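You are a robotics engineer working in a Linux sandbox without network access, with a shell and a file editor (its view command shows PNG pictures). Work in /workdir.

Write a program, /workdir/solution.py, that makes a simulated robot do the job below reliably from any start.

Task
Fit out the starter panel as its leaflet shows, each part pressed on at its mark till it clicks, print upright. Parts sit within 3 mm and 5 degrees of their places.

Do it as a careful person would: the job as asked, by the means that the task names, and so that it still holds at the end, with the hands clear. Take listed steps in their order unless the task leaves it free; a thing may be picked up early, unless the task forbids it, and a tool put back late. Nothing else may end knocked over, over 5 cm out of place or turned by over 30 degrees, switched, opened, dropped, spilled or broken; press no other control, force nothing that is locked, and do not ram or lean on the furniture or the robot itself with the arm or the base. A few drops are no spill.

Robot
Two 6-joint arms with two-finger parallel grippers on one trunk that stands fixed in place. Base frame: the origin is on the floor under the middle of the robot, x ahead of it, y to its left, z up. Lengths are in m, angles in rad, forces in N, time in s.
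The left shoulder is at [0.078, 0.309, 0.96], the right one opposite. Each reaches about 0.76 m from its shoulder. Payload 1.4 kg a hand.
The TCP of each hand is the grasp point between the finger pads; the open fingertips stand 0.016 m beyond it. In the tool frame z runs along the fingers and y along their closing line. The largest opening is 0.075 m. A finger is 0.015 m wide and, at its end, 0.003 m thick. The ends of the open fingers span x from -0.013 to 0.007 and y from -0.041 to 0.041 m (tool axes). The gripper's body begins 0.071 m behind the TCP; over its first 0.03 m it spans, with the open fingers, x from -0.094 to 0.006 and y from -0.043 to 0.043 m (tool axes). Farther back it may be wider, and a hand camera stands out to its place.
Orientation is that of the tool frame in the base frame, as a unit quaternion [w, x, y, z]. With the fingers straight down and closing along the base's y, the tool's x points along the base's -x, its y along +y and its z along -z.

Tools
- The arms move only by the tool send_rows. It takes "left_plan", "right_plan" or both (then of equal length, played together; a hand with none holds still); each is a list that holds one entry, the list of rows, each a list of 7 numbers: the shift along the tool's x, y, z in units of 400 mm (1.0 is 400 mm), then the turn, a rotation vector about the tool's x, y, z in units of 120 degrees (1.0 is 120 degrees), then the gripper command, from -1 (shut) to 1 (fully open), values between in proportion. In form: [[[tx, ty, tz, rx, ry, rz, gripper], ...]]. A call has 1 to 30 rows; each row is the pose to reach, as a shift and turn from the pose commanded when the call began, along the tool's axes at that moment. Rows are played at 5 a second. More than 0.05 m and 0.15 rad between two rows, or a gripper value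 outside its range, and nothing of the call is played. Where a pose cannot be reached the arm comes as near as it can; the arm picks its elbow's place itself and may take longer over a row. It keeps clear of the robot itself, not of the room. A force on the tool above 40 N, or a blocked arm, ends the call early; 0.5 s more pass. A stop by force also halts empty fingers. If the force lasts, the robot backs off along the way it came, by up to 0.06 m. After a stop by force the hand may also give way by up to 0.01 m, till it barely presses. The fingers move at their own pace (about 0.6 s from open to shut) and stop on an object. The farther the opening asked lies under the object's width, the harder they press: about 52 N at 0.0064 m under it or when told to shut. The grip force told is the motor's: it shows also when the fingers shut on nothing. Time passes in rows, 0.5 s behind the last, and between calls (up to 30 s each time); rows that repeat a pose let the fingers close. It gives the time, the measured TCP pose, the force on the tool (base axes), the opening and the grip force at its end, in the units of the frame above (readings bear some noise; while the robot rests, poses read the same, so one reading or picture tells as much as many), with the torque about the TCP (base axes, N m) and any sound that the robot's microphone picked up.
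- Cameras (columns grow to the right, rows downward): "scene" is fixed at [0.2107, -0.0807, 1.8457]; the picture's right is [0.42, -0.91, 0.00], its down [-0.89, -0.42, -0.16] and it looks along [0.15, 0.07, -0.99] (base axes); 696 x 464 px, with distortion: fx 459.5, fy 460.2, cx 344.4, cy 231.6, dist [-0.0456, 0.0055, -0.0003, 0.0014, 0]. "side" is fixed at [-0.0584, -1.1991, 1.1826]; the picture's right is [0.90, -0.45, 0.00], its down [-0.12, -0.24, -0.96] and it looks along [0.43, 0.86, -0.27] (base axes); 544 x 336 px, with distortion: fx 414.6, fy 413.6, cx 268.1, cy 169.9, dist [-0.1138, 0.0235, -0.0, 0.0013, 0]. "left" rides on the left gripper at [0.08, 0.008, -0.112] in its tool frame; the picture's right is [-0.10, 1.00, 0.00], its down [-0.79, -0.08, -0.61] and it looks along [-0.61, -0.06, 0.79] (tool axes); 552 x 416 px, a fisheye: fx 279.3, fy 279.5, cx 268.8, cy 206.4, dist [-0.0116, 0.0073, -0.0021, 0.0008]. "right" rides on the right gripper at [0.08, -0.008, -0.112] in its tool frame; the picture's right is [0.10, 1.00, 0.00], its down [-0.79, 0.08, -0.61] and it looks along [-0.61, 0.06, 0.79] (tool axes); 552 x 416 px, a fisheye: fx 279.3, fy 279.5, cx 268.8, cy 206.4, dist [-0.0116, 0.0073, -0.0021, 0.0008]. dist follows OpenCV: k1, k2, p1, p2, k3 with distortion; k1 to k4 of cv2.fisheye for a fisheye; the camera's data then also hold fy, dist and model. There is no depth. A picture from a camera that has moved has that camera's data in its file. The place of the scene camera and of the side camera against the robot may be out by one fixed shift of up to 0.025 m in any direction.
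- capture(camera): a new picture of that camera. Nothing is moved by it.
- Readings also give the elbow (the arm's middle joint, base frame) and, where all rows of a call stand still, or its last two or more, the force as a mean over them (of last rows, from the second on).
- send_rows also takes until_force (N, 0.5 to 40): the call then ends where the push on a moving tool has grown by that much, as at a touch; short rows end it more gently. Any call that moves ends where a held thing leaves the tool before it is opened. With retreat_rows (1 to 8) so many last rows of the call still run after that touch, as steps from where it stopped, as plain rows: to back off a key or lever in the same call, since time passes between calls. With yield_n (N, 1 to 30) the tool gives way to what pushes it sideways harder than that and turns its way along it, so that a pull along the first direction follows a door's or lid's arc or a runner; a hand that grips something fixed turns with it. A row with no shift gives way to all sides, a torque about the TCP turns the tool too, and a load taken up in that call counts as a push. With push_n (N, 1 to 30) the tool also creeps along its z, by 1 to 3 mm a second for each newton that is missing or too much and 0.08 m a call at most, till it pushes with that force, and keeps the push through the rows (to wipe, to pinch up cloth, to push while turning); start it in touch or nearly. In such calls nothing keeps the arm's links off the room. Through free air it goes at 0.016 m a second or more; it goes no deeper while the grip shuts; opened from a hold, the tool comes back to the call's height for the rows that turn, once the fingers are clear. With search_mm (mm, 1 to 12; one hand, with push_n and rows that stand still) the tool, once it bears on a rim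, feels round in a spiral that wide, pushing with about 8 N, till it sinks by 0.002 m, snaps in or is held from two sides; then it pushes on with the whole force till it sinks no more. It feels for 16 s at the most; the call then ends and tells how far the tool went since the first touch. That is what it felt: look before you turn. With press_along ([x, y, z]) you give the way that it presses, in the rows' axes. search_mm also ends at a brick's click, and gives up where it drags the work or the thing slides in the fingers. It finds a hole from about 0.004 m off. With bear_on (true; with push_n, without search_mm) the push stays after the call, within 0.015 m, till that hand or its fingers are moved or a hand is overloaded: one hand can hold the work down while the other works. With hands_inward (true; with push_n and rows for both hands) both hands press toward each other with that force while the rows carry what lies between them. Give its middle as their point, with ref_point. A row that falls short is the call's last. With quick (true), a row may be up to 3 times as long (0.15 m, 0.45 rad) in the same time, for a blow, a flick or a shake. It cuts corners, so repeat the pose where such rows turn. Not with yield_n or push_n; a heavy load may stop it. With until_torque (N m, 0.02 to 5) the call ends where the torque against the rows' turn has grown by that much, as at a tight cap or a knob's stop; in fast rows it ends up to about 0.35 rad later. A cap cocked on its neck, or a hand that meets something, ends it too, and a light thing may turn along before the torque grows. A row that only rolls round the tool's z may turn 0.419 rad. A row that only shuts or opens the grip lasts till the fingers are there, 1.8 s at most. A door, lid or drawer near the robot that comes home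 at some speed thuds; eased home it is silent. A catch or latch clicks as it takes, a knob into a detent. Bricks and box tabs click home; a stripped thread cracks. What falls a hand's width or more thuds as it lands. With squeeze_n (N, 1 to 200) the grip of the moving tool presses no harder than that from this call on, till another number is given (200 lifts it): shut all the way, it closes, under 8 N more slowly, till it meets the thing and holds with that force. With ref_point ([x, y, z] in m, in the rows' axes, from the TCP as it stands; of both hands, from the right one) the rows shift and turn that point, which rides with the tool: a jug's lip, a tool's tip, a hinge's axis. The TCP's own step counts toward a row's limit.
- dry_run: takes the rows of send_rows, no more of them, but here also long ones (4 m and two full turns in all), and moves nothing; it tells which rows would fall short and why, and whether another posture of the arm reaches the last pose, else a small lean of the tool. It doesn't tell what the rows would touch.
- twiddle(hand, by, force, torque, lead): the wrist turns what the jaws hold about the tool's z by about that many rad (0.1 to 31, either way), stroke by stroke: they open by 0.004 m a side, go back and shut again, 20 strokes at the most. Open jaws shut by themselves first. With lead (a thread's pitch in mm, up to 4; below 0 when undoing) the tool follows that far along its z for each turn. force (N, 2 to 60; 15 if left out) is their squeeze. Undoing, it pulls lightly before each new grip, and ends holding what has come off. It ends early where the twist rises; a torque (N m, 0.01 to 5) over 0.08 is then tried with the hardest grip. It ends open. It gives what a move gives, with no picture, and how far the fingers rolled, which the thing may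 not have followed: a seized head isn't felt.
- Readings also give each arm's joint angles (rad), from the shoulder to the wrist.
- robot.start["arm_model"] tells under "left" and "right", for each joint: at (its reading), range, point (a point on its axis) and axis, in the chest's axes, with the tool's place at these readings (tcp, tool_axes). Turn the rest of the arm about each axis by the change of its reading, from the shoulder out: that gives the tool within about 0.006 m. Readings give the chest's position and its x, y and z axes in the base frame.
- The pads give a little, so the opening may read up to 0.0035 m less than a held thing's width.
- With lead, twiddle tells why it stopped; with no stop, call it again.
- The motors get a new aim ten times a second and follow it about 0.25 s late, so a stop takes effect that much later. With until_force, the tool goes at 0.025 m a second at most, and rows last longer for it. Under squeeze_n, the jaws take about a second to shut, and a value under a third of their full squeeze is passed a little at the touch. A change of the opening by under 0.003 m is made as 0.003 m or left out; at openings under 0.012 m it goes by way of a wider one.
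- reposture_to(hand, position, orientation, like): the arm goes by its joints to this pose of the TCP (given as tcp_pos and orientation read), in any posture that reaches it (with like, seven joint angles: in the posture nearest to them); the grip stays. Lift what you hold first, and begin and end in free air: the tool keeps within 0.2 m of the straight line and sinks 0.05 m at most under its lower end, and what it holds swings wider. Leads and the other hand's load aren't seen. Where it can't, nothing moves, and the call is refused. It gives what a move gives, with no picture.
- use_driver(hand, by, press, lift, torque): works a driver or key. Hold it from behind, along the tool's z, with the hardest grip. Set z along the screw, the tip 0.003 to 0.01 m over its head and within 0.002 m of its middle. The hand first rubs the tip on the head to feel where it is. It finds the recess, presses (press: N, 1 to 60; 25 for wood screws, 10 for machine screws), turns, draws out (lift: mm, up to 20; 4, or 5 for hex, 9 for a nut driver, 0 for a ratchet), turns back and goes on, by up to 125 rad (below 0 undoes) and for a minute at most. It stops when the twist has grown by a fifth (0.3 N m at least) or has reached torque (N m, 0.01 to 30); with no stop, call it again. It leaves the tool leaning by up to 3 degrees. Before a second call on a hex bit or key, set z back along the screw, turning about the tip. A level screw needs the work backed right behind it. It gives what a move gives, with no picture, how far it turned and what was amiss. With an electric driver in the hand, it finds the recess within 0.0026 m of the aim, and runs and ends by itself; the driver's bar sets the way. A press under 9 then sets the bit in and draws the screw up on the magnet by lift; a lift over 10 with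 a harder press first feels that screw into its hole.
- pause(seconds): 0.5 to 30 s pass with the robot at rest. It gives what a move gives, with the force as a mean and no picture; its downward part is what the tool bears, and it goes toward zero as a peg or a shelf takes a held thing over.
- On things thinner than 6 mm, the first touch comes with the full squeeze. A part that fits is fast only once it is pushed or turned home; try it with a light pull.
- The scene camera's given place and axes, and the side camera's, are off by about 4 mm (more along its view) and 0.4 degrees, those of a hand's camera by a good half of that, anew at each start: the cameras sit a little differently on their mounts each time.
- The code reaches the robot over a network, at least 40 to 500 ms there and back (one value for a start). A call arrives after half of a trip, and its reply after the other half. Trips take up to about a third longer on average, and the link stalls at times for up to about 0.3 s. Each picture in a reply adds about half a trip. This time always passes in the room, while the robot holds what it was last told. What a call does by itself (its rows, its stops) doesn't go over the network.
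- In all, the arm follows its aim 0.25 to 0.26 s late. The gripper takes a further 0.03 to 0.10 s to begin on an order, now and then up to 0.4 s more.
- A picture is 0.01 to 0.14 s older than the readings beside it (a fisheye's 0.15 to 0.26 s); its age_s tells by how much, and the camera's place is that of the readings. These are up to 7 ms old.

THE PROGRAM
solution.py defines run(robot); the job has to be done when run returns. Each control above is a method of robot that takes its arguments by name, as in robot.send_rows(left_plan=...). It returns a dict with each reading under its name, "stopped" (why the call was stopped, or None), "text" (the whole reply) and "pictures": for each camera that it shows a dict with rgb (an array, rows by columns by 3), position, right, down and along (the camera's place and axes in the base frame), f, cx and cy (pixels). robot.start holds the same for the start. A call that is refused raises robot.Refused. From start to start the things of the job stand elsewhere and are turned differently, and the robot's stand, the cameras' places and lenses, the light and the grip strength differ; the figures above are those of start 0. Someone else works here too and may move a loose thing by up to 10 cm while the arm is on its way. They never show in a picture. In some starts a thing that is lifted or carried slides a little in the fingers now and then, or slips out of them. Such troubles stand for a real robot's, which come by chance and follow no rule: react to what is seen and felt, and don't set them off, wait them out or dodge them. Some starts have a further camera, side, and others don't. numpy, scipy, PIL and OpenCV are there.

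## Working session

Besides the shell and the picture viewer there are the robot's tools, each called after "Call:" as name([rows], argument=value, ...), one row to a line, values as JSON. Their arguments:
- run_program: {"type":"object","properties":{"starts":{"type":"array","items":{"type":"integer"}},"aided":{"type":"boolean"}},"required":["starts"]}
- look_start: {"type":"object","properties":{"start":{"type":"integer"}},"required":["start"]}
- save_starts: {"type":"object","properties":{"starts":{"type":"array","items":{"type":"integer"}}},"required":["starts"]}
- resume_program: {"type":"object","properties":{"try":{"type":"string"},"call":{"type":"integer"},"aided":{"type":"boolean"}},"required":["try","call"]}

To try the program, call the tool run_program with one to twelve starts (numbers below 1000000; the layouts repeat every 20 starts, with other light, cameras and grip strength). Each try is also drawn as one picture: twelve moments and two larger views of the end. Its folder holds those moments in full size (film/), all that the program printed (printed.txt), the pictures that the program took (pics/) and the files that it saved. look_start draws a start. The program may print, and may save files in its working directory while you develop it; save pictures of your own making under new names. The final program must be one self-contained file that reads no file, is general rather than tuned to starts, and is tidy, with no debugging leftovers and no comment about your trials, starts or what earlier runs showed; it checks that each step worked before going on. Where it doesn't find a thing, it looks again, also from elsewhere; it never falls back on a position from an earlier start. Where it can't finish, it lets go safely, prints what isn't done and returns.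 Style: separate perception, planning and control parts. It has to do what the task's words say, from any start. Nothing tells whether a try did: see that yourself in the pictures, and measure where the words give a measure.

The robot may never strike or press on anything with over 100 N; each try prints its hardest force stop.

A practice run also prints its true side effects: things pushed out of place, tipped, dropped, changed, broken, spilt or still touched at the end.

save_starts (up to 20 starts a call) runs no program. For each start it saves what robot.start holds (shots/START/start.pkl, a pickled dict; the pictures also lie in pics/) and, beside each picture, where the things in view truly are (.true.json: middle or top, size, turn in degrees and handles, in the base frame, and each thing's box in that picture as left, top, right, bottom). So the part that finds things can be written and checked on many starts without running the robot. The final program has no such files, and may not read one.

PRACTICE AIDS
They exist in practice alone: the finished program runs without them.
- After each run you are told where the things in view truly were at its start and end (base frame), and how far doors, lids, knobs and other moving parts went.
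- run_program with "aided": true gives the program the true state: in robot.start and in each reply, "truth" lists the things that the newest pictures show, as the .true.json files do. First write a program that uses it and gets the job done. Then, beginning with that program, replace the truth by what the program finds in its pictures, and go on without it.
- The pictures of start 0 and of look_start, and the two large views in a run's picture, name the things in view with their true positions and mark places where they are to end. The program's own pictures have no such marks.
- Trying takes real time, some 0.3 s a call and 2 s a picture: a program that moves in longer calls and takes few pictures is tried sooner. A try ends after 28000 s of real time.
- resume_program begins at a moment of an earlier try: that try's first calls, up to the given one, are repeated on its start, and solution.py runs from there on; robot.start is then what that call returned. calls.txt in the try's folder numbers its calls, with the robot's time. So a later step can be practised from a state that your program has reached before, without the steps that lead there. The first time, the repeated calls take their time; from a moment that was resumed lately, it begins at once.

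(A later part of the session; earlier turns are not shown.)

```bash
cd /workdir; cat src/a_geometry.py src/b_shapes.py src/c_kit.py src/d_robot.py
```

```text
import collections
import contextlib
import functools
import itertools
import re

import cv2
import numpy as np
from scipy.spatial.transform import Rotation

MM = 0.001
HANDS = ("left", "right")
X, Y, Z = np.eye(3)


# =============================================================================
# Geometry.  Poses are 4 x 4 matrices; a twist is (shift, rotation vector).
# =============================================================================

def turn(vector):
    return cv2.Rodrigues(np.asarray(vector, float))[0]


def about(axis, degrees):
    return turn(np.asarray(axis) * np.radians(degrees))


def rotvec(R):
    return Rotation.from_matrix(R).as_rotvec()


def pose(R=np.eye(3), p=(0, 0, 0)):
    T = np.eye(4)
    T[:3, :3], T[:3, 3] = R, p
    return T


def shift(p):
    return pose(p=p)


def inverse(T):
    return pose(T[:3, :3].T, -T[:3, :3].T @ T[:3, 3])


def apply(T, points):
    return np.asarray(points) @ T[:3, :3].T + T[:3, 3]


def from_twist(twist):
    return pose(turn(twist[3:]), twist[:3])


def to_twist(T):
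    return np.r_[T[:3, 3], rotvec(T[:3, :3])]


def apart(A, B):
    """Distance (m) and angle (degrees) between two poses."""
    twist = to_twist(inverse(A) @ B)
    return np.linalg.norm(twist[:3]), np.degrees(np.linalg.norm(twist[3:]))


def unit(v):
    return v / (np.linalg.norm(v, axis=-1, keepdims=True) + 1e-12)


# =============================================================================
# Models.  Things are unions of coloured boxes, given in millimetres.
# =============================================================================

PAINTS = {
    "wood": (162, 119, 72), "table": (122, 116, 97), "steel": (185, 172, 153), "duct": (135, 127, 113),
    "white": (200, 182, 152), "light": (180, 164, 139), "grey": (150, 138, 120), "slate": (85, 77, 65),
    "black": (58, 52, 44), "ink": (40, 36, 31), "navy": (55, 80, 105), "blue": (58, 78, 120),
    "green": (72, 126, 65), "orange": (184, 92, 25), "red": (150, 55, 40), "yellow": (195, 165, 59),
    "slot": (12, 11, 10), "paper": (215, 196, 168), "unknown": (110, 105, 100),
}
PAINT = {name: index for index, name in enumerate(PAINTS)}
PAINT_RGB = np.array(list(PAINTS.values()), float)
CORNER_SIGNS = np.array(list(itertools.product((0, 1), repeat=3)))


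def box(paint, x, y, z):
    """A box from three spans; a single number is a width centred on zero."""
    spans = [(-s / 2, s / 2) if np.isscalar(s) else sorted(s) for s in (x, y, z)]
    return PAINT[paint], np.array(spans, float).T * MM


def around(middle, width):
    return middle - width / 2, middle + width / 2


class Shape:
    """Solid boxes, flush patches of other paint on them, and thin printed lines."""

    def __init__(self, solids, patches=(), lines=(), spacing=3 * MM):
        boxes = list(solids) + list(patches)
        self.solids = len(solids)
        self.paint = np.array([b[0] for b in boxes])
        proud = 2e-7 * np.arange(len(boxes))[:, None]
        self.lo = np.array([b[1][0] for b in boxes]) - proud
        self.hi = np.array([b[1][1] for b in boxes]) + proud
        self.low, self.high = self.lo.min(0), self.hi.max(0)
        self.middle, self.size = (self.low + self.high) / 2, self.high - self.low
        self.radius = np.linalg.norm(self.size) / 2
        self.corners = np.vstack([np.where(CORNER_SIGNS, hi, lo)
                                  for lo, hi in zip(self.lo[:self.solids], self.hi[:self.solids])])
        self._sample_edges(lines, spacing)

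    def paint_at(self, points):
        """The paint at each point, -1 in the air."""
        found = np.full(len(points), -1)
        for paint, lo, hi in zip(self.paint, self.lo, self.hi):
            found[((points > lo) & (points < hi)).all(1)] = paint
        return found

    def _sample_edges(self, lines, spacing):
        points, axes = [], []
        for (lo, hi), axis in itertools.product(zip(self.lo, self.hi), range(3)):
            count = int(round((hi[axis] - lo[axis]) / spacing))
            for signs in CORNER_SIGNS[CORNER_SIGNS[:, axis] == 0]:
                along = np.tile(np.where(signs, hi, lo), (count, 1))
                along[:, axis] += (np.arange(count) + 0.5) / max(count, 1) * (hi[axis] - lo[axis])
                points.append(along)
                axes += [axis] * count
        points, axes = np.vstack(points), np.array(axes)
        u, v = (0.1 * MM * np.eye(3)[(axes + k) % 3] for k in (1, 2))
        a, b, c, d = (self.paint_at(points + offset) for offset in (u + v, u - v, -u - v, v - u))
        exposed = np.min([a, b, c, d], 0) < 0
        seam = ((a == b) & (c == d)) | ((a == d) & (b == c))
        keep = np.flatnonzero(exposed & ~seam & (np.max([a, b, c, d], 0) != PAINT["unknown"]))
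        keep = keep[np.sort(np.unique((points[keep] / (0.3 * MM)).round(), axis=0, return_index=True)[1])]
        points, tangents = [points[keep]], [np.eye(3)[axes[keep]]]
        for start, end in np.reshape(lines, (-1, 2, 3)) * MM:
            count = int(round(np.linalg.norm(end - start) / spacing))
            points.append(start + (np.arange(count)[:, None] + 0.5) / count * (end - start))
            tangents.append(np.tile(unit(end - start), (count, 1)))
        self.edge_points, self.edge_tangents = np.vstack(points), np.vstack(tangents)
        self.edge_printed = np.arange(len(self.edge_points)) >= len(keep)

    def cast(self, origin, rays, solids_only=False):
        """First hit of each ray: its distance in ray lengths (inf for none) and the box."""
        count = self.solids if solids_only else len(self.lo)
        origin = np.broadcast_to(origin, rays.shape).astype(np.float32)
        slope = (1 / np.where(rays == 0, 1e-12, rays)).astype(np.float32)
        lo, hi = self.lo[:count].astype(np.float32), self.hi[:count].astype(np.float32)
        enter, leave = np.float32(0), np.float32(np.inf)
        for k in range(3):
            a = (lo[:, k, None] - origin[:, k]) * slope[:, k]
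            b = (hi[:, k, None] - origin[:, k]) * slope[:, k]
            enter, leave = np.maximum(enter, np.minimum(a, b)), np.minimum(leave, np.maximum(a, b))
        enter[enter >= leave] = np.inf
        return enter.min(0), enter.argmin(0)

    def distance(self, points):
        """Signed distance of points (any leading dimensions) from the solid."""
        nearest = np.inf
        x, y, z = np.moveaxis(points, -1, 0)
        for lo, hi in zip(self.lo[:self.solids], self.hi[:self.solids]):
            a, b, c = (np.abs(v - (p + q) / 2) - (q - p) / 2 for v, p, q in zip((x, y, z), lo, hi))
            outside = np.sqrt(np.maximum(a, 0) ** 2 + np.maximum(b, 0) ** 2 + np.maximum(c, 0) ** 2)
            nearest = np.minimum(nearest, outside + np.minimum(np.maximum(np.maximum(a, b), c), 0))
        return nearest


class Body:
    """A shape at a pose in the world."""

    def __init__(self, shape, T):
        self.shape, self.T = shape, T

    @property
    def middle(self):
        return apply(self.T, self.shape.middle)

    @property
    def corners(self):
        return apply(self.T, self.shape.corners)

    def distance(self, points):
        return self.shape.distance(apply(inverse(self.T), points))


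def cast(bodies, origin, rays, solids_only=False):
    """First hit of unit rays from one origin: distance, paint and index of the body (-1 for none)."""
    depth = np.full(len(rays), np.inf)
    paint, owner = np.full((2, len(rays)), -1)
    for index, body in enumerate(bodies):
        to_middle = body.middle - origin
        near = np.flatnonzero(to_middle @ to_middle - (rays @ to_middle) ** 2 < body.shape.radius ** 2)
        if len(near):
            hit, which = body.shape.cast(apply(inverse(body.T), origin), rays[near] @ body.T[:3, :3], solids_only)
            first = hit < depth[near]
            near = near[first]
            depth[near], paint[near], owner[near] = hit[first], body.shape.paint[which[first]], index
    return depth, paint, owner


# =============================================================================
# The kit.  The world frame is the panel's: the origin in the middle of the plate's
# face, x to the right along the rails, y towards the leaflet, z up.  A part's frame
# is the same when it sits upright, with the origin under its middle.
# =============================================================================

RAIL_Y, RAIL_SEAT = 72, 0.4
BOARD_Z, TABLE_Z = -7.8 * MM, -16.8 * MM
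SIDES = (-1, 1)


class Kind:
    """A kind of part; a symmetric one has no print and is the same when turned half round about its z."""

    def __init__(self, name, solids, patches=(), words=()):
        self.name, self.shape, self.symmetric = name, Shape(solids, patches), not words
        self.printed = Shape(solids, list(patches) + list(words))


class Part(Body):
    """One part; `facing` sums up the evidence that its pose has the print the right way round."""

    def __init__(self, kind, T):
        super().__init__(kind.shape, T)
        self.kind, self.facing, self.seated = kind, 0.0, False

    @property
    def print_known(self):
        return self.kind.symmetric or self.facing > 2


def rail_body(paint, width, length, height):
    """A housing on two feet that straddle the rail."""
    return [box(paint, width, length, (6.5, height))] + [
        box(paint, width, (side * 18, side * length / 2), (0, 6.5)) for side in SIDES]


def wire_holes(places, length, height, size):
    return [box("ink", around(x, size), (side * length / 2, side * (length / 2 - 1)), around(height, size))
            for x in places for side in SIDES]


def breaker(name, poles, toggle):
    width = 17.65 * len(poles)
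    return Kind(name,
                rail_body("white", width, 80, 46) + [
                    box("white", width, 44.6, (46, 67.2)), box(toggle, width - 5.3, (-14.9, -7.3), (67.2, 73.8))],
                wire_holes(poles, 80, 34.5, 7.5) + [box("black", around(x, 10), (-17, 0.9), (66, 67.2)) for x in poles],
                [box("grey", 13, (12.5, 16), (66, 67.2))])


def terminal(paint, label):
    return Kind(paint + " terminal", rail_body(paint, 11.8, 49.8, 35.8) + [box(paint, 11.8, 17.8, (35.8, 42.1))],
                [box(label, 9.6, 12.6, (41, 42.1))])


WIDE_BREAKER = breaker("wide breaker", (-17.7, 0, 17.7), "red")
NARROW_BREAKER = breaker("narrow breaker", (0,), "black")
TIMER = Kind("timer",
             rail_body("navy", 21.8, 80, 45.8) + [
                 box("navy", 21.8, 44.6, (45.8, 66.9)), box("white", 13.5, around(7.5, 13), (66.9, 70.2))],
             wire_holes((-5, 5), 80, 36, 6), [box("grey", 17, (-14.5, -10), (66, 66.9))])
CONTACTOR = Kind("contactor",
                 rail_body("black", 44.8, 76, 29.9) + [
                     box("light", 44.8, 76, (29.9, 53.9)), box("light", 44.8, 45.9, (53.9, 74)),
                     box("blue", 24, 17.5, (74, 78.8))],
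                 wire_holes((-16.6, -5.5, 5.5, 16.6), 76, 43, 6),
                 [box("slate", around(x, 7), (16, 20.3), (73, 74)) for x in (-15.4, -5.1, 5.1, 15.4)]
                 + [box("slate", x, (-18.8, -14.3), (73, 74)) for x in ((-16, 4), (6, 9), (11.3, 15.8))])
OVERLOAD = Kind("overload relay",
                rail_body("slate", 44.8, 72, 47.7) + [
                    box("light", 44.8, 42, (47.7, 70)), box("blue", around(-11, 12), around(3, 12), (70, 72.8)),
                    box("red", around(6.7, 7), around(7.6, 7), (70, 72.8)),
                    box("blue", around(15.4, 7), around(7.6, 7), (70, 72.8))],
                words=[box("slate", 33, (-14.5, -10.5), (69, 70))])
SOCKET = Kind("relay socket", rail_body("black", 26.9, 58, 19.8) + [box("black", 26.9, 32, (19.8, 29.9))],
              [box("slot", around(side * 6.5, 2.6), 21, (29, 29.9)) for side in SIDES])
CONTACT_BLOCK = Kind("contact block", [box("black", 43.9, 46, (0, 23.8)), box("black", 43.9, 19.8, (23.8, 32.3))],
                     [box("white", 35, 12.7, (31, 32.3))])
RELAY = Kind("orange relay", [box("orange", 20.4, 26.6, (9.9, 41)), box("black", 20.4, 26.6, (6.2, 9.9))] + [
    box("unknown", around(side * 6.2, 1), 20, (0, 6.2)) for side in SIDES])
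GREY_TERMINAL, BLUE_TERMINAL = terminal("grey", "white"), terminal("blue", "white")
GREEN_TERMINAL = terminal("green", "yellow")
END_STOP = Kind("end stop", rail_body("black", 9.5, 47.8, 32.4))
COVER = Kind("duct cover", [box("duct", 190, 29.6, (8.4, 10))] + [
    box("duct", 190, (side * 12.8, side * 14.8), (0, 8.4)) for side in SIDES])


# A step of the leaflet: the part's kind and place, the height over that place at which it meets the rim of
# what it goes on, and the earlier step whose part that is, if any.
Step = collections.namedtuple("Step", "kind seat rim base")


def rail_steps(y, *places):
    return [Step(kind, shift(np.array([x, y, RAIL_SEAT]) * MM), 6.9 * MM, None) for kind, x in places]


def step_on(base_kind, kind, height, rim):
    base = [step.kind for step in STEPS].index(base_kind)
    return Step(kind, STEPS[base].seat @ shift(height * MM * Z), rim * MM, base)


STEPS = rail_steps(RAIL_Y, (WIDE_BREAKER, -57.8), (NARROW_BREAKER, -22.0), (NARROW_BREAKER, -3.8), (TIMER, 16.7),
                   (SOCKET, 41.8), (END_STOP, 60.7))
STEPS += rail_steps(-RAIL_Y, (CONTACTOR, -61.8), (OVERLOAD, -16.2), (GREY_TERMINAL, 12.9), (GREY_TERMINAL, 25.5),
                    (GREY_TERMINAL, 38.1), (BLUE_TERMINAL, 50.7), (GREEN_TERMINAL, 63.3), (END_STOP, 74.6))
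STEPS += [step_on(CONTACTOR, CONTACT_BLOCK, 74, 4.8), step_on(SOCKET, RELAY, 23.8, 6.1),
          Step(COVER, shift(21.6 * MM * Z), 8.4 * MM, None)]

MARKS = {1: (-84.1, -31.1, -13.0, 5.3, 28.0, 55.6, 65.6), -1: (-84.0, -38.9, 6.7, 19.4, 31.9, 44.5, 57.2, 69.6, 79.7)}


def panel_shape():
    """The plate with its printed marks, two rails with their fixed stops, and the toothed duct."""
    solids = [box("steel", 219, 251.2, (-3, 0)), box("slate", 190, 24.6, (0, 1.5))]
    patches, lines = [], []
    for side in SIDES:
        y, marks = side * RAIL_Y, MARKS[side]
        solids += [box("steel", 200, around(y, 26.4), (0, 0.9)), box("black", (-94.4, -84.8), around(y, 47.5), (1, 33.2)),
                   box("slate", 190, (side * 11, side * 12.3), (0, 6.5)),
                   box("unknown", 190, (side * 11, side * 12.3), (6.5, 30))]
        patches += [box("ink", around(-62.1 + 25 * k, 13.7), around(y, 5), (0.5, 0.9)) for k in range(6)]
        for edge in SIDES:
            solids += [box("steel", 200, (y + edge * 12.4, y + edge * 13.2), (0, 6.3)),
                       box("steel", 200, (y + edge * 12.4, y + edge * 17.3), (6.3, 7.3))]
            lines += [((marks[0], y + edge * 41.7, 0), (marks[-1], y + edge * 41.7, 0))]
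            lines += [((x, y + edge * 20, 0), (x, y + edge * 40, 0)) for x in marks]
    return Shape(solids, patches, lines, spacing=5 * MM)


PANEL = Body(panel_shape(), pose())
BOARD = Body(Shape([box("wood", 740, (-195, 135), (-16.8, -7.8))], spacing=12 * MM), pose())
TABLE = Body(Shape([box("table", 3000, 3000, (-60, -16.8))], spacing=1), pose())
LEAFLET = Shape([box("paper", 420, (0, 2), (0, 297)), box("unknown", 330, (2, 110), (0, 200))], spacing=12 * MM)
HALF_TURN = pose(about(Z, 180))


# =============================================================================
# The robot's kinematics and hull, in its own base frame.  All take batches.
# =============================================================================

JOINT_LOW = np.array([-2.583, -1.536, 0.5, -1.536, 0.035, -2.059])
JOINT_HIGH = np.array([3.019, 2.059, 2.9, 1.536, 3.107, 2.059])
JOINT_STIFFNESS = np.array([80.0, 80, 80, 10, 10, 10])
PARKED = np.array([-0.6, 0.05, 1.6, 1.3, 1.57, 0.0])
FULL_GAP = 0.075
SHOULDER_BEAM = Shape([box("black", (-80, 160), 900, (830, 885))], spacing=1)


def spin(axis, angles):
    """Rotations about the x (0), y (1) or z (2) axis."""
    R = np.zeros(np.shape(angles) + (3, 3))
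    a, b = (axis + 1) % 3, (axis + 2) % 3
    R[..., axis, axis] = 1
    R[..., a, a] = R[..., b, b] = np.cos(angles)
    R[..., b, a] = np.sin(angles)
    R[..., a, b] = -R[..., b, a]
    return R


class Kinematics:
    """A yaw joint, three pitch joints, a side swing and a roll."""

    OFFSET, UPPER_ARM, FOREARM, FOREARM_BEND, WRIST = 0.02, 0.264, 0.25224, 0.24017, 0.074
    TCP = np.array([0.044, 0, 0.1664])

    def __init__(self, hand):
        self.sign = 1 if hand == "right" else -1
        self.foot = np.array([0.06, -0.3 * self.sign, 0.96])

    def chain(self, q):
        """The tool's pose, and a point on the axis and the axis of each joint."""
        q = np.moveaxis(np.asarray(q, float), -1, 0)
        yaw = spin(2, self.sign * q[0])
        shoulder = self.foot + self.OFFSET * yaw[..., 0]
        elbow = shoulder + self.UPPER_ARM * (yaw @ spin(1, q[1]))[..., 2]
        wrist = elbow + self.FOREARM * (yaw @ spin(1, q[1] + q[2] - self.FOREARM_BEND))[..., 2]
        pitched = yaw @ spin(1, q[1] + q[2] + q[3])
        swing = wrist + self.WRIST * pitched[..., 2]
        R = pitched @ spin(0, self.sign * (q[4] - np.pi / 2)) @ spin(2, self.sign * q[5])
        T = np.zeros(R.shape[:-2] + (4, 4))
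        T[..., :3, :3], T[..., :3, 3], T[..., 3, 3] = R, swing + R @ self.TCP, 1
        points = np.stack([self.foot + 0 * shoulder, shoulder, elbow, wrist, swing, swing], -2)
        axes = np.stack([self.sign * yaw[..., 2]] + [yaw[..., 1]] * 3
                        + [self.sign * pitched[..., 0], self.sign * R[..., 2]], -2)
        return T, points, axes

    def forward(self, q):
        return self.chain(q)[0]

    def backward(self, T):
        """Joint angles for tool poses; they lie outside the joints' ranges where a pose is out of reach."""
        R = T[..., :3, :3]
        x, y, z = np.moveaxis(T[..., :3, 3] - R @ self.TCP - self.foot, -1, 0)
        yaw = np.arctan2(y, x)
        R = spin(2, -yaw) @ R
        pitch = np.arctan2(R[..., 0, 2], R[..., 2, 2]) % (2 * np.pi)
        swing = np.arcsin(np.clip(-R[..., 1, 2], -1, 1))
        roll = np.arctan2(R[..., 1, 0], R[..., 1, 1])
        out, up = np.hypot(x, y) - self.OFFSET - self.WRIST * np.sin(pitch), z - self.WRIST * np.cos(pitch)
        a, b = self.UPPER_ARM, self.FOREARM
        bend = np.arccos(np.clip((out ** 2 + up ** 2 - a ** 2 - b ** 2) / (2 * a * b), -1, 1))
        lean = np.arctan2(out, up) - np.arctan2(b * np.sin(bend), a + b * np.cos(bend))
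        elbow = bend + self.FOREARM_BEND
        return np.stack([self.sign * yaw, lean, elbow, pitch - lean - elbow,
                         np.pi / 2 + self.sign * swing, self.sign * roll], -1)

    def jacobian(self, q, point):
        """Velocity of a point (given in the tool frame) and the tool's spin, for each joint."""
        T, points, axes = self.chain(q)
        lever = (T[..., :3, :3] @ point + T[..., :3, 3])[..., None, :] - points
        return np.swapaxes(np.concatenate([np.cross(axes, lever), axes], -1), -1, -2)

    def refine(self, q, tcp, elbow):
        """The angles near q that put the TCP and the elbow at these places."""
        T, points, axes = self.chain(q)
        slopes = np.r_[self.jacobian(q, np.zeros(3))[:3], np.cross(axes, points[2] - points).T * (np.arange(6) < 2)]
        error = np.r_[tcp - T[:3, 3], elbow - points[2]]
        return q + np.clip(np.linalg.solve(slopes.T @ slopes + 0.02 * np.eye(6), slopes.T @ error), -0.0015, 0.0015)

    def weight_torques(self, q):
        """Roughly the torque (N m) that the arm's own weight puts on each joint."""
        T, points, axes = self.chain(q)
        hand = T[..., :3, :3] @ (-0.044, 0, -0.09) + T[..., :3, 3]
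        torques = 0
        for place, weight, joints in ((hand, 10, 6), (points[..., 3, :], 13, 3), (points[..., 2, :], 12, 2)):
            torques = torques - weight * np.cross(axes, place[..., None, :] - points)[..., 2] * (np.arange(6) < joints)
        return torques

    def link_spheres(self, q):
        """Centres and radii of spheres round the wrist and the forearm."""
        _, points, axes = self.chain(q)
        elbow, wrist, swing = (points[..., k, :] for k in (2, 3, 4))
        centres = [swing - 0.04 * self.sign * axes[..., 4, :], wrist, 0.75 * wrist + 0.25 * elbow, (wrist + elbow) / 2]
        return np.stack(centres, -2), np.array([0.04, 0.045, 0.045, 0.045])


def joint_slack(q):
    """How far (rad) the joints are from the nearest end of their ranges."""
    return np.minimum(q - JOINT_LOW, JOINT_HIGH - q).min(-1)


# A finger in sections, from its tip up: tool z, its span in tool x and its thickness (mm).
FINGER_SECTIONS = np.array([(16, -5, 6, 3), (-11, -31, 6, 6.4), (-32, -52, 6, 15.5), (-46, -94, 6, 22), (-64, -94, 6, 24)])


def finger_corners(side, gap):
    """The corners of each stretch of one finger, in the tool frame."""
    rings = np.array([[(x, side * (gap / MM / 2 + y), z) for x in (back, front) for y in (0, thickness)]
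                      for z, back, front, thickness in FINGER_SECTIONS]) * MM
    return [np.vstack(pair) for pair in zip(rings, rings[1:])]


def hand_spheres():
    """Spheres that fill the shut hand: centres, radii, and the finger (-1, 1, or 0 for none) each moves with."""
    spheres = [(x, y, -74, 13, 0) for x in (-83, -57, -31, -5) for y in (-33, -11, 11, 33)]
    spheres += [(-44, 0, z, 34, 0) for z in (-110, -138, -166)] + [(84, 0, -117, 22, 0), (35, 0, -112, 10, 0)]
    for z in (14.5, 9, 2, -6, -15, -26, -38, -53):
        back, front, thickness = (np.interp(-z, -FINGER_SECTIONS[:, 0], FINGER_SECTIONS[:, k]) for k in (1, 2, 3))
        radius = thickness / 2
        count = int(np.ceil((front - back - thickness) / max(7, 1.3 * radius))) + 1
        spheres += [(x, side * radius, z, radius, side)
                    for x in np.linspace(back + 1.4 * radius, front - radius, count) for side in SIDES]
    spheres = np.array(spheres, float)
    return spheres[:, :3] * MM, spheres[:, 3] * MM, spheres[:, 4]


HAND_CENTRES, HAND_RADII, HAND_SIDES = hand_spheres()
FINGER_EDGES = np.array([(np.interp(-z, -FINGER_SECTIONS[:, 0], FINGER_SECTIONS[:, k]) * MM, side, z * MM)
                         for z in range(16, -46, -5) for k in (1, 2) for side in SIDES])
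```

```bash
cd /workdir; cat src/e_vision.py src/f_calibration.py src/g_scene.py
```

```text
# =============================================================================
# Perception: pictures, and fitting the models' edges to them
# =============================================================================

class View:
    """One picture with its lens, its camera's pose in the world and its usable pixels."""

    def __init__(self, picture, T):
        self.rgb = np.asarray(picture["rgb"], np.float32)
        self.T = T
        self.fisheye = picture.get("model") == "fisheye"
        self.focal = np.array([picture["f"], picture.get("fy", picture["f"])])
        self.centre = np.array([picture["cx"], picture["cy"]])
        self.dist = np.array(picture.get("dist", np.zeros(5)), float)
        self.usable = np.zeros(self.rgb.shape[:2], np.uint8)
        self.usable[2:-2, 2:-2] = 1
        if self.fisheye:
            rows, columns = np.indices(self.usable.shape)
            self.usable[np.hypot(columns - self.centre[0], rows - self.centre[1]) > 0.97 * self.focal[0]] = 0

    @property
    def eye(self):
        return self.T[:3, 3]

    def project(self, points):
        x, y, z = np.moveaxis((points - self.eye) @ self.T[:3, :3], -1, 0)
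        k = self.dist
        if self.fisheye:
            r = np.hypot(x, y) + 1e-12
            t = np.minimum(np.arctan2(r, z), 1.6)
            s = t * t
            scale = t * (1 + s * (k[0] + s * (k[1] + s * (k[2] + s * k[3])))) / r
            u, v = x * scale, y * scale
        else:
            z = np.maximum(z, 0.5 * np.hypot(x, y) + 1e-9)
            x, y = x / z, y / z
            s = x * x + y * y
            scale = 1 + s * (k[0] + s * (k[1] + s * k[4]))
            u = x * scale + 2 * k[2] * x * y + k[3] * (s + 2 * x * x)
            v = y * scale + k[2] * (s + 2 * y * y) + 2 * k[3] * x * y
        return np.stack([u, v], -1) * self.focal + self.centre

    def rays(self, pixels):
        K = np.array([[self.focal[0], 0, self.centre[0]], [0, self.focal[1], self.centre[1]], [0, 0, 1]])
        undistort = cv2.fisheye.undistortPoints if self.fisheye else cv2.undistortPoints
        flat = undistort(np.array(pixels, float).reshape(-1, 1, 2), K, self.dist)[:, 0]
        return unit(np.c_[flat, np.ones(len(flat))]) @ self.T[:3, :3].T

    def sees(self, points):
        return lookup(self.usable, self.project(points)) > 0

    def block(self, corners, margin=2):
        """Rule out the pixels that a convex solid with these corners covers."""
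        share = np.linspace(0, 1, 7)[:, None, None, None]
        pixels = self.project((corners[:, None] * share + corners[None] * (1 - share)).reshape(-1, 3))
        hull = cv2.convexHull(pixels.round().astype(np.int32))
        cv2.fillConvexPoly(self.usable, hull, 0)
        cv2.polylines(self.usable, [hull], True, 0, 2 * margin)

    def block_hand(self, tool, gap):
        for side in SIDES:
            for corners in finger_corners(side, gap):
                self.block(apply(tool, corners))
        self.block(apply(tool, np.where(CORNER_SIGNS, (7, 65, -62), (-94, -65, -140)) * MM))


def lookup(image, pixels):
    """Nearest-pixel values; places beyond the picture read its border."""
    columns = np.clip(pixels[..., 0] + 0.5, 0, image.shape[1] - 1).astype(int)
    rows = np.clip(pixels[..., 1] + 0.5, 0, image.shape[0] - 1).astype(int)
    return image[rows, columns]


class Outline:
    """The edge samples of some bodies that one view shows, and the contrast due at each."""

    STEP = 0.5

    def __init__(self, view, bodies, others):
        self.view = view
        points = np.vstack([apply(b.T, b.shape.edge_points) for b in bodies])
        tangents = np.vstack([b.shape.edge_tangents @ b.T[:3, :3].T for b in bodies])
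        printed = np.concatenate([b.shape.edge_printed for b in bodies])
        everything = list(bodies) + list(others)
        reach = np.linalg.norm(points - view.eye, axis=1)
        rays = (points - view.eye) / reach[:, None]
        across = np.cross(rays, tangents)
        length = np.linalg.norm(across, axis=1)
        keep = np.flatnonzero(view.sees(points) & (length > 0.25))
        keep = keep[cast(everything, view.eye, rays[keep], True)[0] > reach[keep] - 1.2 * MM]
        self.points, self.tangents, self.printed = points[keep], tangents[keep], printed[keep]
        aside = unit(across[keep]) * 1.3 / view.focal[0]
        (_, before, _), (_, after, _) = (cast(everything, view.eye, unit(rays[keep] + s * aside)) for s in (-1, 1))
        known = (np.minimum(before, after) >= 0) & (np.maximum(before, after) != PAINT["unknown"])
        contrast = np.log((PAINT_RGB[after] + 15) / (PAINT_RGB[before] + 15)) * known[:, None]
        brightness = contrast.mean(1)
        hue = contrast - brightness[:, None]
        self.brighter = np.sign(brightness) * (np.abs(brightness) > 0.75)
        self.hue = unit(hue) * (np.linalg.norm(hue, axis=1, keepdims=True) > 0.2)
        self.weight = length[keep] * np.where((before != after) | self.printed, 1.0, 0.5)

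    def measure(self, G, frame, reach):
        """With the bodies moved by G: how each sample shifts across its edge (pixels) for a twist
        about `frame`, and the edge strength (0 to 1) in steps across it, up to `reach` pixels."""
        view = self.view
        points, tangents = apply(G, self.points), self.tangents @ G[:3, :3].T
        across = unit(np.cross(points - view.eye, tangents))
        pixels, ahead, beside = view.project(np.array([points, points + 1e-4 * tangents, points + 1e-4 * across]))
        along = unit(ahead - pixels)
        normal = along[:, ::-1] * (1, -1)
        gain = ((beside - pixels) * normal).sum(1, keepdims=True) / 1e-4
        normal = normal * np.sign(gain)
        push = (np.abs(gain) * across) @ frame[:3, :3]
        jacobian = np.c_[push, np.cross(apply(inverse(frame), points), push)]

        offsets = np.arange(-reach - 3, reach + 3.01, self.STEP)
        grid = pixels[:, None] + normal[:, None] * offsets[:, None]
        profile = sum(cv2.remap(view.rgb, (grid + k * along[:, None]).astype(np.float32), None, cv2.INTER_LINEAR)
                      for k in (-1.2, 0, 1.2)) / 3
        taps = np.arange(-4, 5)
        kernel = taps * np.exp(-taps ** 2 / 5.0)
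        slope = cv2.filter2D(profile, -1, (kernel / (kernel @ taps) / self.STEP)[None])
        slope /= cv2.blur(profile, (25, 1), borderType=cv2.BORDER_REPLICATE) + 15
        brightness = slope.mean(2)
        wrong_way = brightness * self.brighter[:, None] < 0
        strength = np.abs(brightness) * np.where(wrong_way, 0.15, 1.0)
        hue_change = np.einsum("nkc,nc->nk", slope, self.hue)
        strength = np.maximum(strength * np.where(self.hue.any(1), 0.5, 1.0)[:, None] + 1.2 * hue_change, 0)
        if self.printed.any():
            level = cv2.GaussianBlur(profile[self.printed].mean(2), (5, 1), 1.0) + 15
            rims = np.roll(level, 4, 1), np.roll(level, -4, 1)
            strength[self.printed] = np.maximum((rims[0] + rims[1] - np.abs(rims[0] - rims[1]) / 2) / 2 / level - 1, 0)
        strength = strength * lookup(view.usable, grid)
        return jacobian, (strength / (strength + 0.06))[:, 6:-6]

    @classmethod
    def peaks(cls, strength, spread):
        """Offset and height of the most likely edge along each profile."""
        offsets = (np.arange(strength.shape[1]) - strength.shape[1] // 2)[1:-1] * cls.STEP
        left, middle, right = strength[:, :-2], strength[:, 1:-1], strength[:, 2:]
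        crest = (middle >= left) & (middle > right)
        best = (middle ** 2 * crest * np.exp(-0.5 * (offsets / spread) ** 2)).argmax(1)
        left, middle, right, crest = (a[np.arange(len(best)), best] for a in (left, middle, right, crest))
        fraction = np.clip(0.5 * (left - right) / (left - 2 * middle + right - 1e-9), -1, 1)
        return offsets[best] + cls.STEP * fraction, middle * crest


class Fit:
    """Moves bodies as one till their edges lie on those in the views.

    `doubt` is how far they may be out, as the deviations or the covariance of a twist about `frame`.
    Afterwards G is the motion in the world, `match` the share of the edges that were found and
    `information` what the edges tell about the twist."""

    def __init__(self, views, bodies, others, frame, doubt):
        self.frame = frame
        self.root = np.diag(doubt) if np.ndim(doubt) == 1 else np.linalg.cholesky(doubt)
        self.prior = np.linalg.inv(self.root @ self.root.T)
        self.twist, self.information = np.zeros(6), np.zeros((6, 6))
        self.match = self.support = 0.0
        for searching in (True, False):
            moved = [Body(b.shape, self.G @ b.T) for b in bodies]
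            self.traced_at = self.G
            self.outlines = [o for o in (Outline(v, moved, others) for v in views) if len(o.points) > 5]
            if not self.outlines:
                return
            self.weight = np.concatenate([o.weight for o in self.outlines])
            if searching:
                self._search()
            for spread in (3.0, 2.0) if searching else (1.5, 1.0):
                self._refine(spread)

    @property
    def G(self):
        return self.frame @ from_twist(self.twist) @ inverse(self.frame)

    @property
    def covariance(self):
        return np.linalg.inv(self.information + self.prior)

    def _measure(self, reach):
        results = [o.measure(self.G @ inverse(self.traced_at), self.frame, reach) for o in self.outlines]
        return np.vstack([r[0] for r in results]), np.vstack([r[1] for r in results])

    def _search(self):
        """Random search over the whole range of doubt, so that nearby wrong edges don't trap the fit."""
        doubt = np.percentile(np.linalg.norm(self._measure(1)[0] @ self.root, axis=1), 80)
        if doubt < 1:
            return
        reach = int(min(2.5 * doubt + 2, 36))
        jacobian, strength = self._measure(reach)
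        pick = slice(None, None, len(jacobian) // 300 + 1)
        jacobian, strength, weight = jacobian[pick] @ self.root, strength[pick], self.weight[pick]
        random = np.random.default_rng(0)
        best = np.zeros((1, 6))
        for scale in (1.0, 0.5, 0.25, 0.12):
            blur = max(0.6, 0.3 * scale * min(doubt, 12)) / Outline.STEP
            soft = cv2.dilate(strength.astype(np.float32) ** 2, np.ones((1, 2 * int(blur / 2) + 1)))
            soft = cv2.GaussianBlur(soft, (6 * int(blur) + 1, 1), blur)
            soft[:, [0, -1]] = 0
            trials = np.vstack([best, best[random.integers(len(best), size=500)] + scale * random.normal(size=(500, 6))])
            index = np.clip((trials @ jacobian.T + reach) / Outline.STEP + 0.5, 0, soft.shape[1] - 1).astype(int)
            score = soft[np.arange(len(soft)), index] @ weight / weight.sum() - 0.003 * (trials ** 2).sum(1)
            best = trials[np.argsort(-score)[:10]]
        self.twist = self.root @ best[0]

    def _refine(self, spread):
        jacobian, strength = self._measure(int(2 * spread + 1))
        offsets, height = Outline.peaks(strength, spread)
        trust = self.weight * np.clip((height - 0.12) / 0.3, 0, 1)
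        noise = 0.4 ** 2 * max(3.0, trust.sum() / 60)
        step = np.zeros(6)
        for _ in range(4):
            weight = trust / (1 + ((offsets - jacobian @ step) / (0.6 * spread)) ** 2) ** 2 / noise
            self.information = jacobian.T @ (weight[:, None] * jacobian)
            step = self.covariance @ (jacobian.T @ (weight * offsets) - self.prior @ self.twist)
        self.twist = to_twist(from_twist(step) @ from_twist(self.twist))
        self.support = trust @ np.exp(-0.5 * ((offsets - jacobian @ step) / 0.7) ** 2)
        self.match = self.support / self.weight.sum()


# =============================================================================
# Perception: where the panel is, and where the arms truly are
# =============================================================================

def camera_pose(picture):
    return pose(turn(rotvec(np.c_[picture["right"], picture["down"], picture["along"]])), picture["position"])


def contrast_maps(rgb, usable, cell):
    """Local contrast in brightness and in warmth of colour, for a map with cells of this size."""
    level = np.log(rgb.astype(np.float32) + 15)
    usable = usable.astype(np.float32)
    maps = []
    for values, reach in ((0.6 * level.mean(2), 0.02), (level[..., 0] - level[..., 2], 0.05)):
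        mean = cv2.GaussianBlur(values * usable, (0, 0), reach / cell)
        mean /= cv2.GaussianBlur(usable, (0, 0), reach / cell) + 1e-6
        maps.append(np.clip(values - mean, -0.3, 0.3) * usable)
    return np.dstack(maps)


def search_panel(view, reach, heights, yaws, cell=6 * MM):
    """Where the panel on its board matches a view best, by the pattern seen from above: (score, pose)."""
    def grid(half):
        return np.dstack(np.meshgrid(np.arange(-half, half + 1), np.arange(-half, half + 1), [0])) * cell

    half, slack = int(0.42 / cell), int(reach / cell)
    eye = 100 * Z
    paints = cast([PANEL, BOARD, TABLE], eye, unit(grid(half).reshape(-1, 3) - eye))[1]
    pattern = PAINT_RGB[paints].reshape(2 * half + 1, -1, 3)
    pattern = contrast_maps(pattern, np.ones(pattern.shape[:2]), cell)
    best = (0.0, pose())
    for height in heights:
        pixels = view.project(grid(half + slack) + height * Z).astype(np.float32)
        usable = lookup(view.usable, pixels)
        seen = contrast_maps(cv2.remap(cv2.blur(view.rgb, (3, 3)), pixels, None, cv2.INTER_LINEAR), usable, cell)
        for yaw in yaws:
            turned = cv2.warpAffine(pattern, cv2.getRotationMatrix2D((half, half), -float(yaw), 1), pattern.shape[:2])
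            _, score, _, place = cv2.minMaxLoc(cv2.matchTemplate(seen, turned, cv2.TM_CCORR) / (turned ** 2).sum())
            if score > best[0]:
                best = (score, pose(about(Z, yaw), (*(np.array(place) - slack) * cell, height)))
    return best


def find_fingertips(views, mount):
    """Where the open fingers' tips are in the camera's frame: they are dark in all of the views."""
    view = views[0]
    silhouette = np.percentile([v.rgb.max(2) for v in views], 85, axis=0)
    pixels = []
    for tip in Calibration.FINGERTIPS:
        u, v = view.project(apply(view.T @ inverse(mount), tip)).round().astype(int)
        window = cv2.resize(silhouette[v - 20:v + 20, u - 20:u + 20], None, fx=4, fy=4)
        _, labels = cv2.connectedComponents((window < np.percentile(window, [3, 70]).mean()).astype(np.uint8))
        rows, columns = np.nonzero(labels == np.bincount(labels[-1], minlength=2)[1:].argmax() + 1)
        end = rows < rows.min() + 16
        pixels.append((np.array([columns[end].mean(), rows[end].mean()]) - 81.5) / 4 + (u, v))
    to_tool = mount[:3, :3] @ view.T[:3, :3].T
    rays = view.rays(pixels) @ to_tool.T
    rays /= rays[:, 2:]
    tips = mount[:3, 3] + rays * np.ptp(Calibration.FINGERTIPS[:, 1]) / np.ptp(rays[:, 1])
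    if np.abs(tips - Calibration.FINGERTIPS).max() < 9 * MM:
        return apply(inverse(mount), tips)
    return None


class Calibration:
    """Learns from sightings of the panel how an arm's joint readings place its hand in the world.

    The unknowns, six of each: the robot's place, the joints' zeros, the camera's seat on the hand, the
    joints' sag under weight and their play."""

    USUAL = np.r_[np.zeros(18), 0.0007, 0.0007, 0.0005, 0.01, 0.009, 0.01, 0.0018, 0.0005, 0.0005, 0.0018, 0.0018, 0.0015]
    SIGMA = np.r_[0.02, 0.02, 0.02, 0.005, 0.008, 0.02, 0.015, 0.012, 0.012, 0.04, 0.03, 0.045, [0.003] * 3, [0.005] * 3,
                  1e-4, 4e-4, 6e-4, 0.004, 0.004, 0.004, [0.001] * 6]
    NOISE = np.diag([0.6 * MM] * 3 + [0.003] * 3) ** 2
    FINGERTIPS = np.array([(5, -39, 15.5), (5, 39, 15.5)]) * MM

    def __init__(self, kinematics, base, mount):
        self.kinematics, self.first_base, self.first_mount = kinematics, base, mount
        self.base, self.mount = base, mount
        self.values, self.covariance = self.prior = self.USUAL, np.diag(self.SIGMA ** 2)
        self.sightings, self.fingertips = [], None

    def _loads(self, q, drift, pressing=0):
        torques = self.kinematics.weight_torques(q) - pressing
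        resting = np.tanh(torques / 0.08)
        return torques, resting - (1 - np.abs(resting)) * drift

    def true_angles(self, q, drift=0, pressing=0):
        """`drift` tells for each joint (-1 to 1) which way it last moved, `pressing` its torque on what the hand touches."""
        torques, play = self._loads(q, drift, pressing)
        return q + self.values[6:12] + self.values[18:24] * torques + self.values[24:] * play

    def tool(self, q, drift=0, pressing=0):
        return self.base @ self.kinematics.forward(self.true_angles(q, drift, pressing))

    def jacobian(self, q, point):
        """As the kinematics', in the world's axes."""
        return np.kron(np.eye(2), self.base[:3, :3]) @ self.kinematics.jacobian(self.true_angles(q), point)

    def joints(self, T):
        """The readings at which the tool has these poses in the world."""
        q = self.kinematics.backward(inverse(self.base) @ T)
        return 2 * q - self.true_angles(q)

    def _sensitivity(self, q, drift):
        """Camera poses for a batch of readings, and their twists (own axes) for a change of each unknown."""
        cameras = self.tool(q, drift) @ self.mount
        to_camera = np.zeros((len(q), 6, 6))
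        to_camera[:, :3, :3] = to_camera[:, 3:, 3:] = np.swapaxes(cameras[:, :3, :3], 1, 2)
        by_base = np.tile(np.eye(6), (len(q), 1, 1))
        by_mount = by_base.copy()
        by_base[:, :3, 3:] = np.cross(cameras[:, None, :3, 3], np.eye(3))
        by_joint = to_camera @ self.jacobian(q, self.mount[:3, 3])
        torques, play = self._loads(q, drift)
        return cameras, np.concatenate(
            [to_camera @ by_base, by_joint, by_mount, by_joint * torques[:, None], by_joint * play[:, None]], 2)

    def doubt(self, q):
        """Covariance of the camera's pose at these readings, as a twist in its own axes."""
        slopes = self._sensitivity(q[None], 0)[1][0]
        return slopes @ self.covariance @ slopes.T + self.NOISE

    def learn(self, q, drift, camera, information):
        """Take in one measured camera pose, with what the picture told about it."""
        self.sightings.append((q, drift, camera, np.linalg.solve(np.eye(6) + information @ self.NOISE, information)))
        self.solve()

    def loosen(self, distance):
        """Allow for the board, which lies loose, having shifted by about that far since the last sighting."""
        leeway = np.r_[distance, distance, 0, 0, 0, 3 * distance, [0.0007] * 6, np.zeros(18)]
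        self.values, self.covariance = self.prior = self.values, self.covariance + np.diag(leeway ** 2)
        self.sightings, self.fingertips = [], None

    def solve(self):
        usual, firmness = self.prior[0], np.linalg.inv(self.prior[1])
        q, drift, seen, weights = (np.array(column) for column in zip(*self.sightings))
        for round_ in range(4):
            cameras, slopes = self._sensitivity(q, drift)
            errors = np.linalg.inv(cameras) @ seen
            errors = np.c_[errors[:, :3, 3], rotvec(errors[:, :3, :3])]
            misfit = np.einsum("ni,nij,nj->n", errors, weights, errors) * (round_ > 0)
            weighted = np.swapaxes(slopes, 1, 2) @ (weights / (1 + misfit / 12)[:, None, None])
            normal = (weighted @ slopes).sum(0) + firmness
            pull = np.einsum("nij,nj->i", weighted, errors) - firmness @ (self.values - usual)
            if self.fingertips is not None:
                for tip, due in zip(self.fingertips, apply(inverse(self.mount), self.FINGERTIPS)):
                    slope = np.c_[np.eye(3), np.cross(tip, np.eye(3))] / (0.5 * MM)
                    normal[12:18, 12:18] += slope.T @ slope
                    pull[12:18] += slope.T @ (due - tip) / (0.5 * MM)
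            self.covariance = np.linalg.inv(normal)
            self.values = self.values + self.covariance @ pull
            self.base = from_twist(self.values[:6]) @ self.first_base
            self.mount = self.first_mount @ from_twist(self.values[12:18])


# =============================================================================
# Perception: what is known to be where
# =============================================================================

WHOLE_TABLE = np.array([(-0.53, -0.27), (0.53, 0.29)])
UNSURVEYED = Body(Shape([box("unknown", 1100, 560, (-17, 85))], spacing=1), pose())
LEAFLET_ROOM = Body(Shape([box("unknown", 700, (0, 250), (-30, 310))], spacing=1), pose(about(X, -30), (0, 0.13, 0)))


class Scene:
    """The parts and the leaflet, as the pictures so far show them."""

    SLIDE = np.array([2 * MM, 0.6 * MM, 2 * MM, 0.012, 0.05, 0.012])

    def __init__(self):
        self.parts, self.leaflet = [], None

    @property
    def loose(self):
        return [part for part in self.parts if not part.seated]

    @property
    def missing(self):
        """One kind for each part whose place isn't known."""
        wanted = collections.Counter(step.kind for step in STEPS)
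        return list((wanted - collections.Counter(part.kind for part in self.parts)).elements())

    def obstacles(self, *without):
        return [PANEL, self.leaflet or LEAFLET_ROOM] + [part for part in self.parts if part not in without]

    def backdrop(self, *without):
        return [PANEL, BOARD, TABLE] + [part for part in self.parts if part not in without]

    def register(self, view, doubt):
        """Correct a view's pose by the panel and the board in it; gives the fit if it holds."""
        fit = Fit([view], [PANEL, BOARD], [TABLE] + self.parts, view.T, doubt)
        view.match = fit.match
        if fit.match > 0.42:
            view.T = inverse(fit.G) @ view.T
        view.cast = colour_cast(view, self.backdrop())
        return fit if fit.match > 0.42 else None

    def confirm(self, views, part, doubt=1.0):
        """Whether views show a part about where it is thought to be; if so, its pose is brought up to date."""
        trial = Part(part.kind, part.T)
        merit = verify(views, trial, self.backdrop(part), doubt)
        note("      confirm", part.kind.name, "%.2f" % merit, "moved %.1f %.1f" % tuple(np.array(apart(part.T @ shift(part.shape.middle), trial.T @ shift(part.shape.middle))) * (1000, 1)))
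        if merit > 0.3:
            part.T = trial.T
            orient(best_views(views, part, 6), part, nearby(part, self.backdrop()))
        return merit > 0.3

    def plain_in(self, view, part):
        """Whether a view is near enough to a part, and free enough of other things, to tell if it is there."""
        rays = unit(0.7 * part.corners + 0.3 * part.middle - view.eye)
        shown = cast([part] + self.backdrop(part), view.eye, rays, True)[2] == 0
        return vantage(view, part.middle) > 4 and (view.sees(part.corners) & shown).mean() > 0.8

    def strays(self, view, point):
        """The loose parts near a point that a view ought to show and doesn't."""
        return [part for part in self.loose if part.distance(point) < 0.18 and self.plain_in(view, part)
                and verify([view], Part(part.kind, part.T), self.backdrop(part)) < 0.22]

    def track_load(self, view, tool, part):
        """Fit a held part, which may have slid between the pads; tells whether it shows there."""
        others, pad = nearby(part, self.backdrop()), tool @ shift(PAD)
        fits = []
        for scale in (0.7, 2, 5):
            fits.append(Fit([view], [part], others, pad, self.SLIDE * np.array([scale, 1, scale, 1, scale, 1])))
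            if fits[-1].match > 0.62:
                break
        fit = max(fits, key=lambda fit: fit.match - 0.04 * fits.index(fit))
        note("      load", ["%.2f" % f.match for f in fits], fit.twist * 1000)
        if fit.match > 0.3:
            part.T = fit.G @ part.T
        return fit.match > 0.3

    def revise(self, views, area, anyhow=False):
        """Forget the loose parts that new views don't bear out, and search an area for the missing ones:
        as parts are laid out or, with `anyhow`, as they may have fallen."""
        for part in self.loose:
            if sum(self.plain_in(view, part) for view in views) >= 2 and not self.confirm(views, part):
                self.parts.remove(part)
        if self.missing:
            self.parts += find_parts(views, self.missing, self.backdrop(), *area, usual_attitudes)
        if self.missing and anyhow:
            self.parts += find_parts(views, self.missing, self.backdrop(), *area, lambda kind: ATTITUDES, (0, 0.008, 0.015, 0.038))
```

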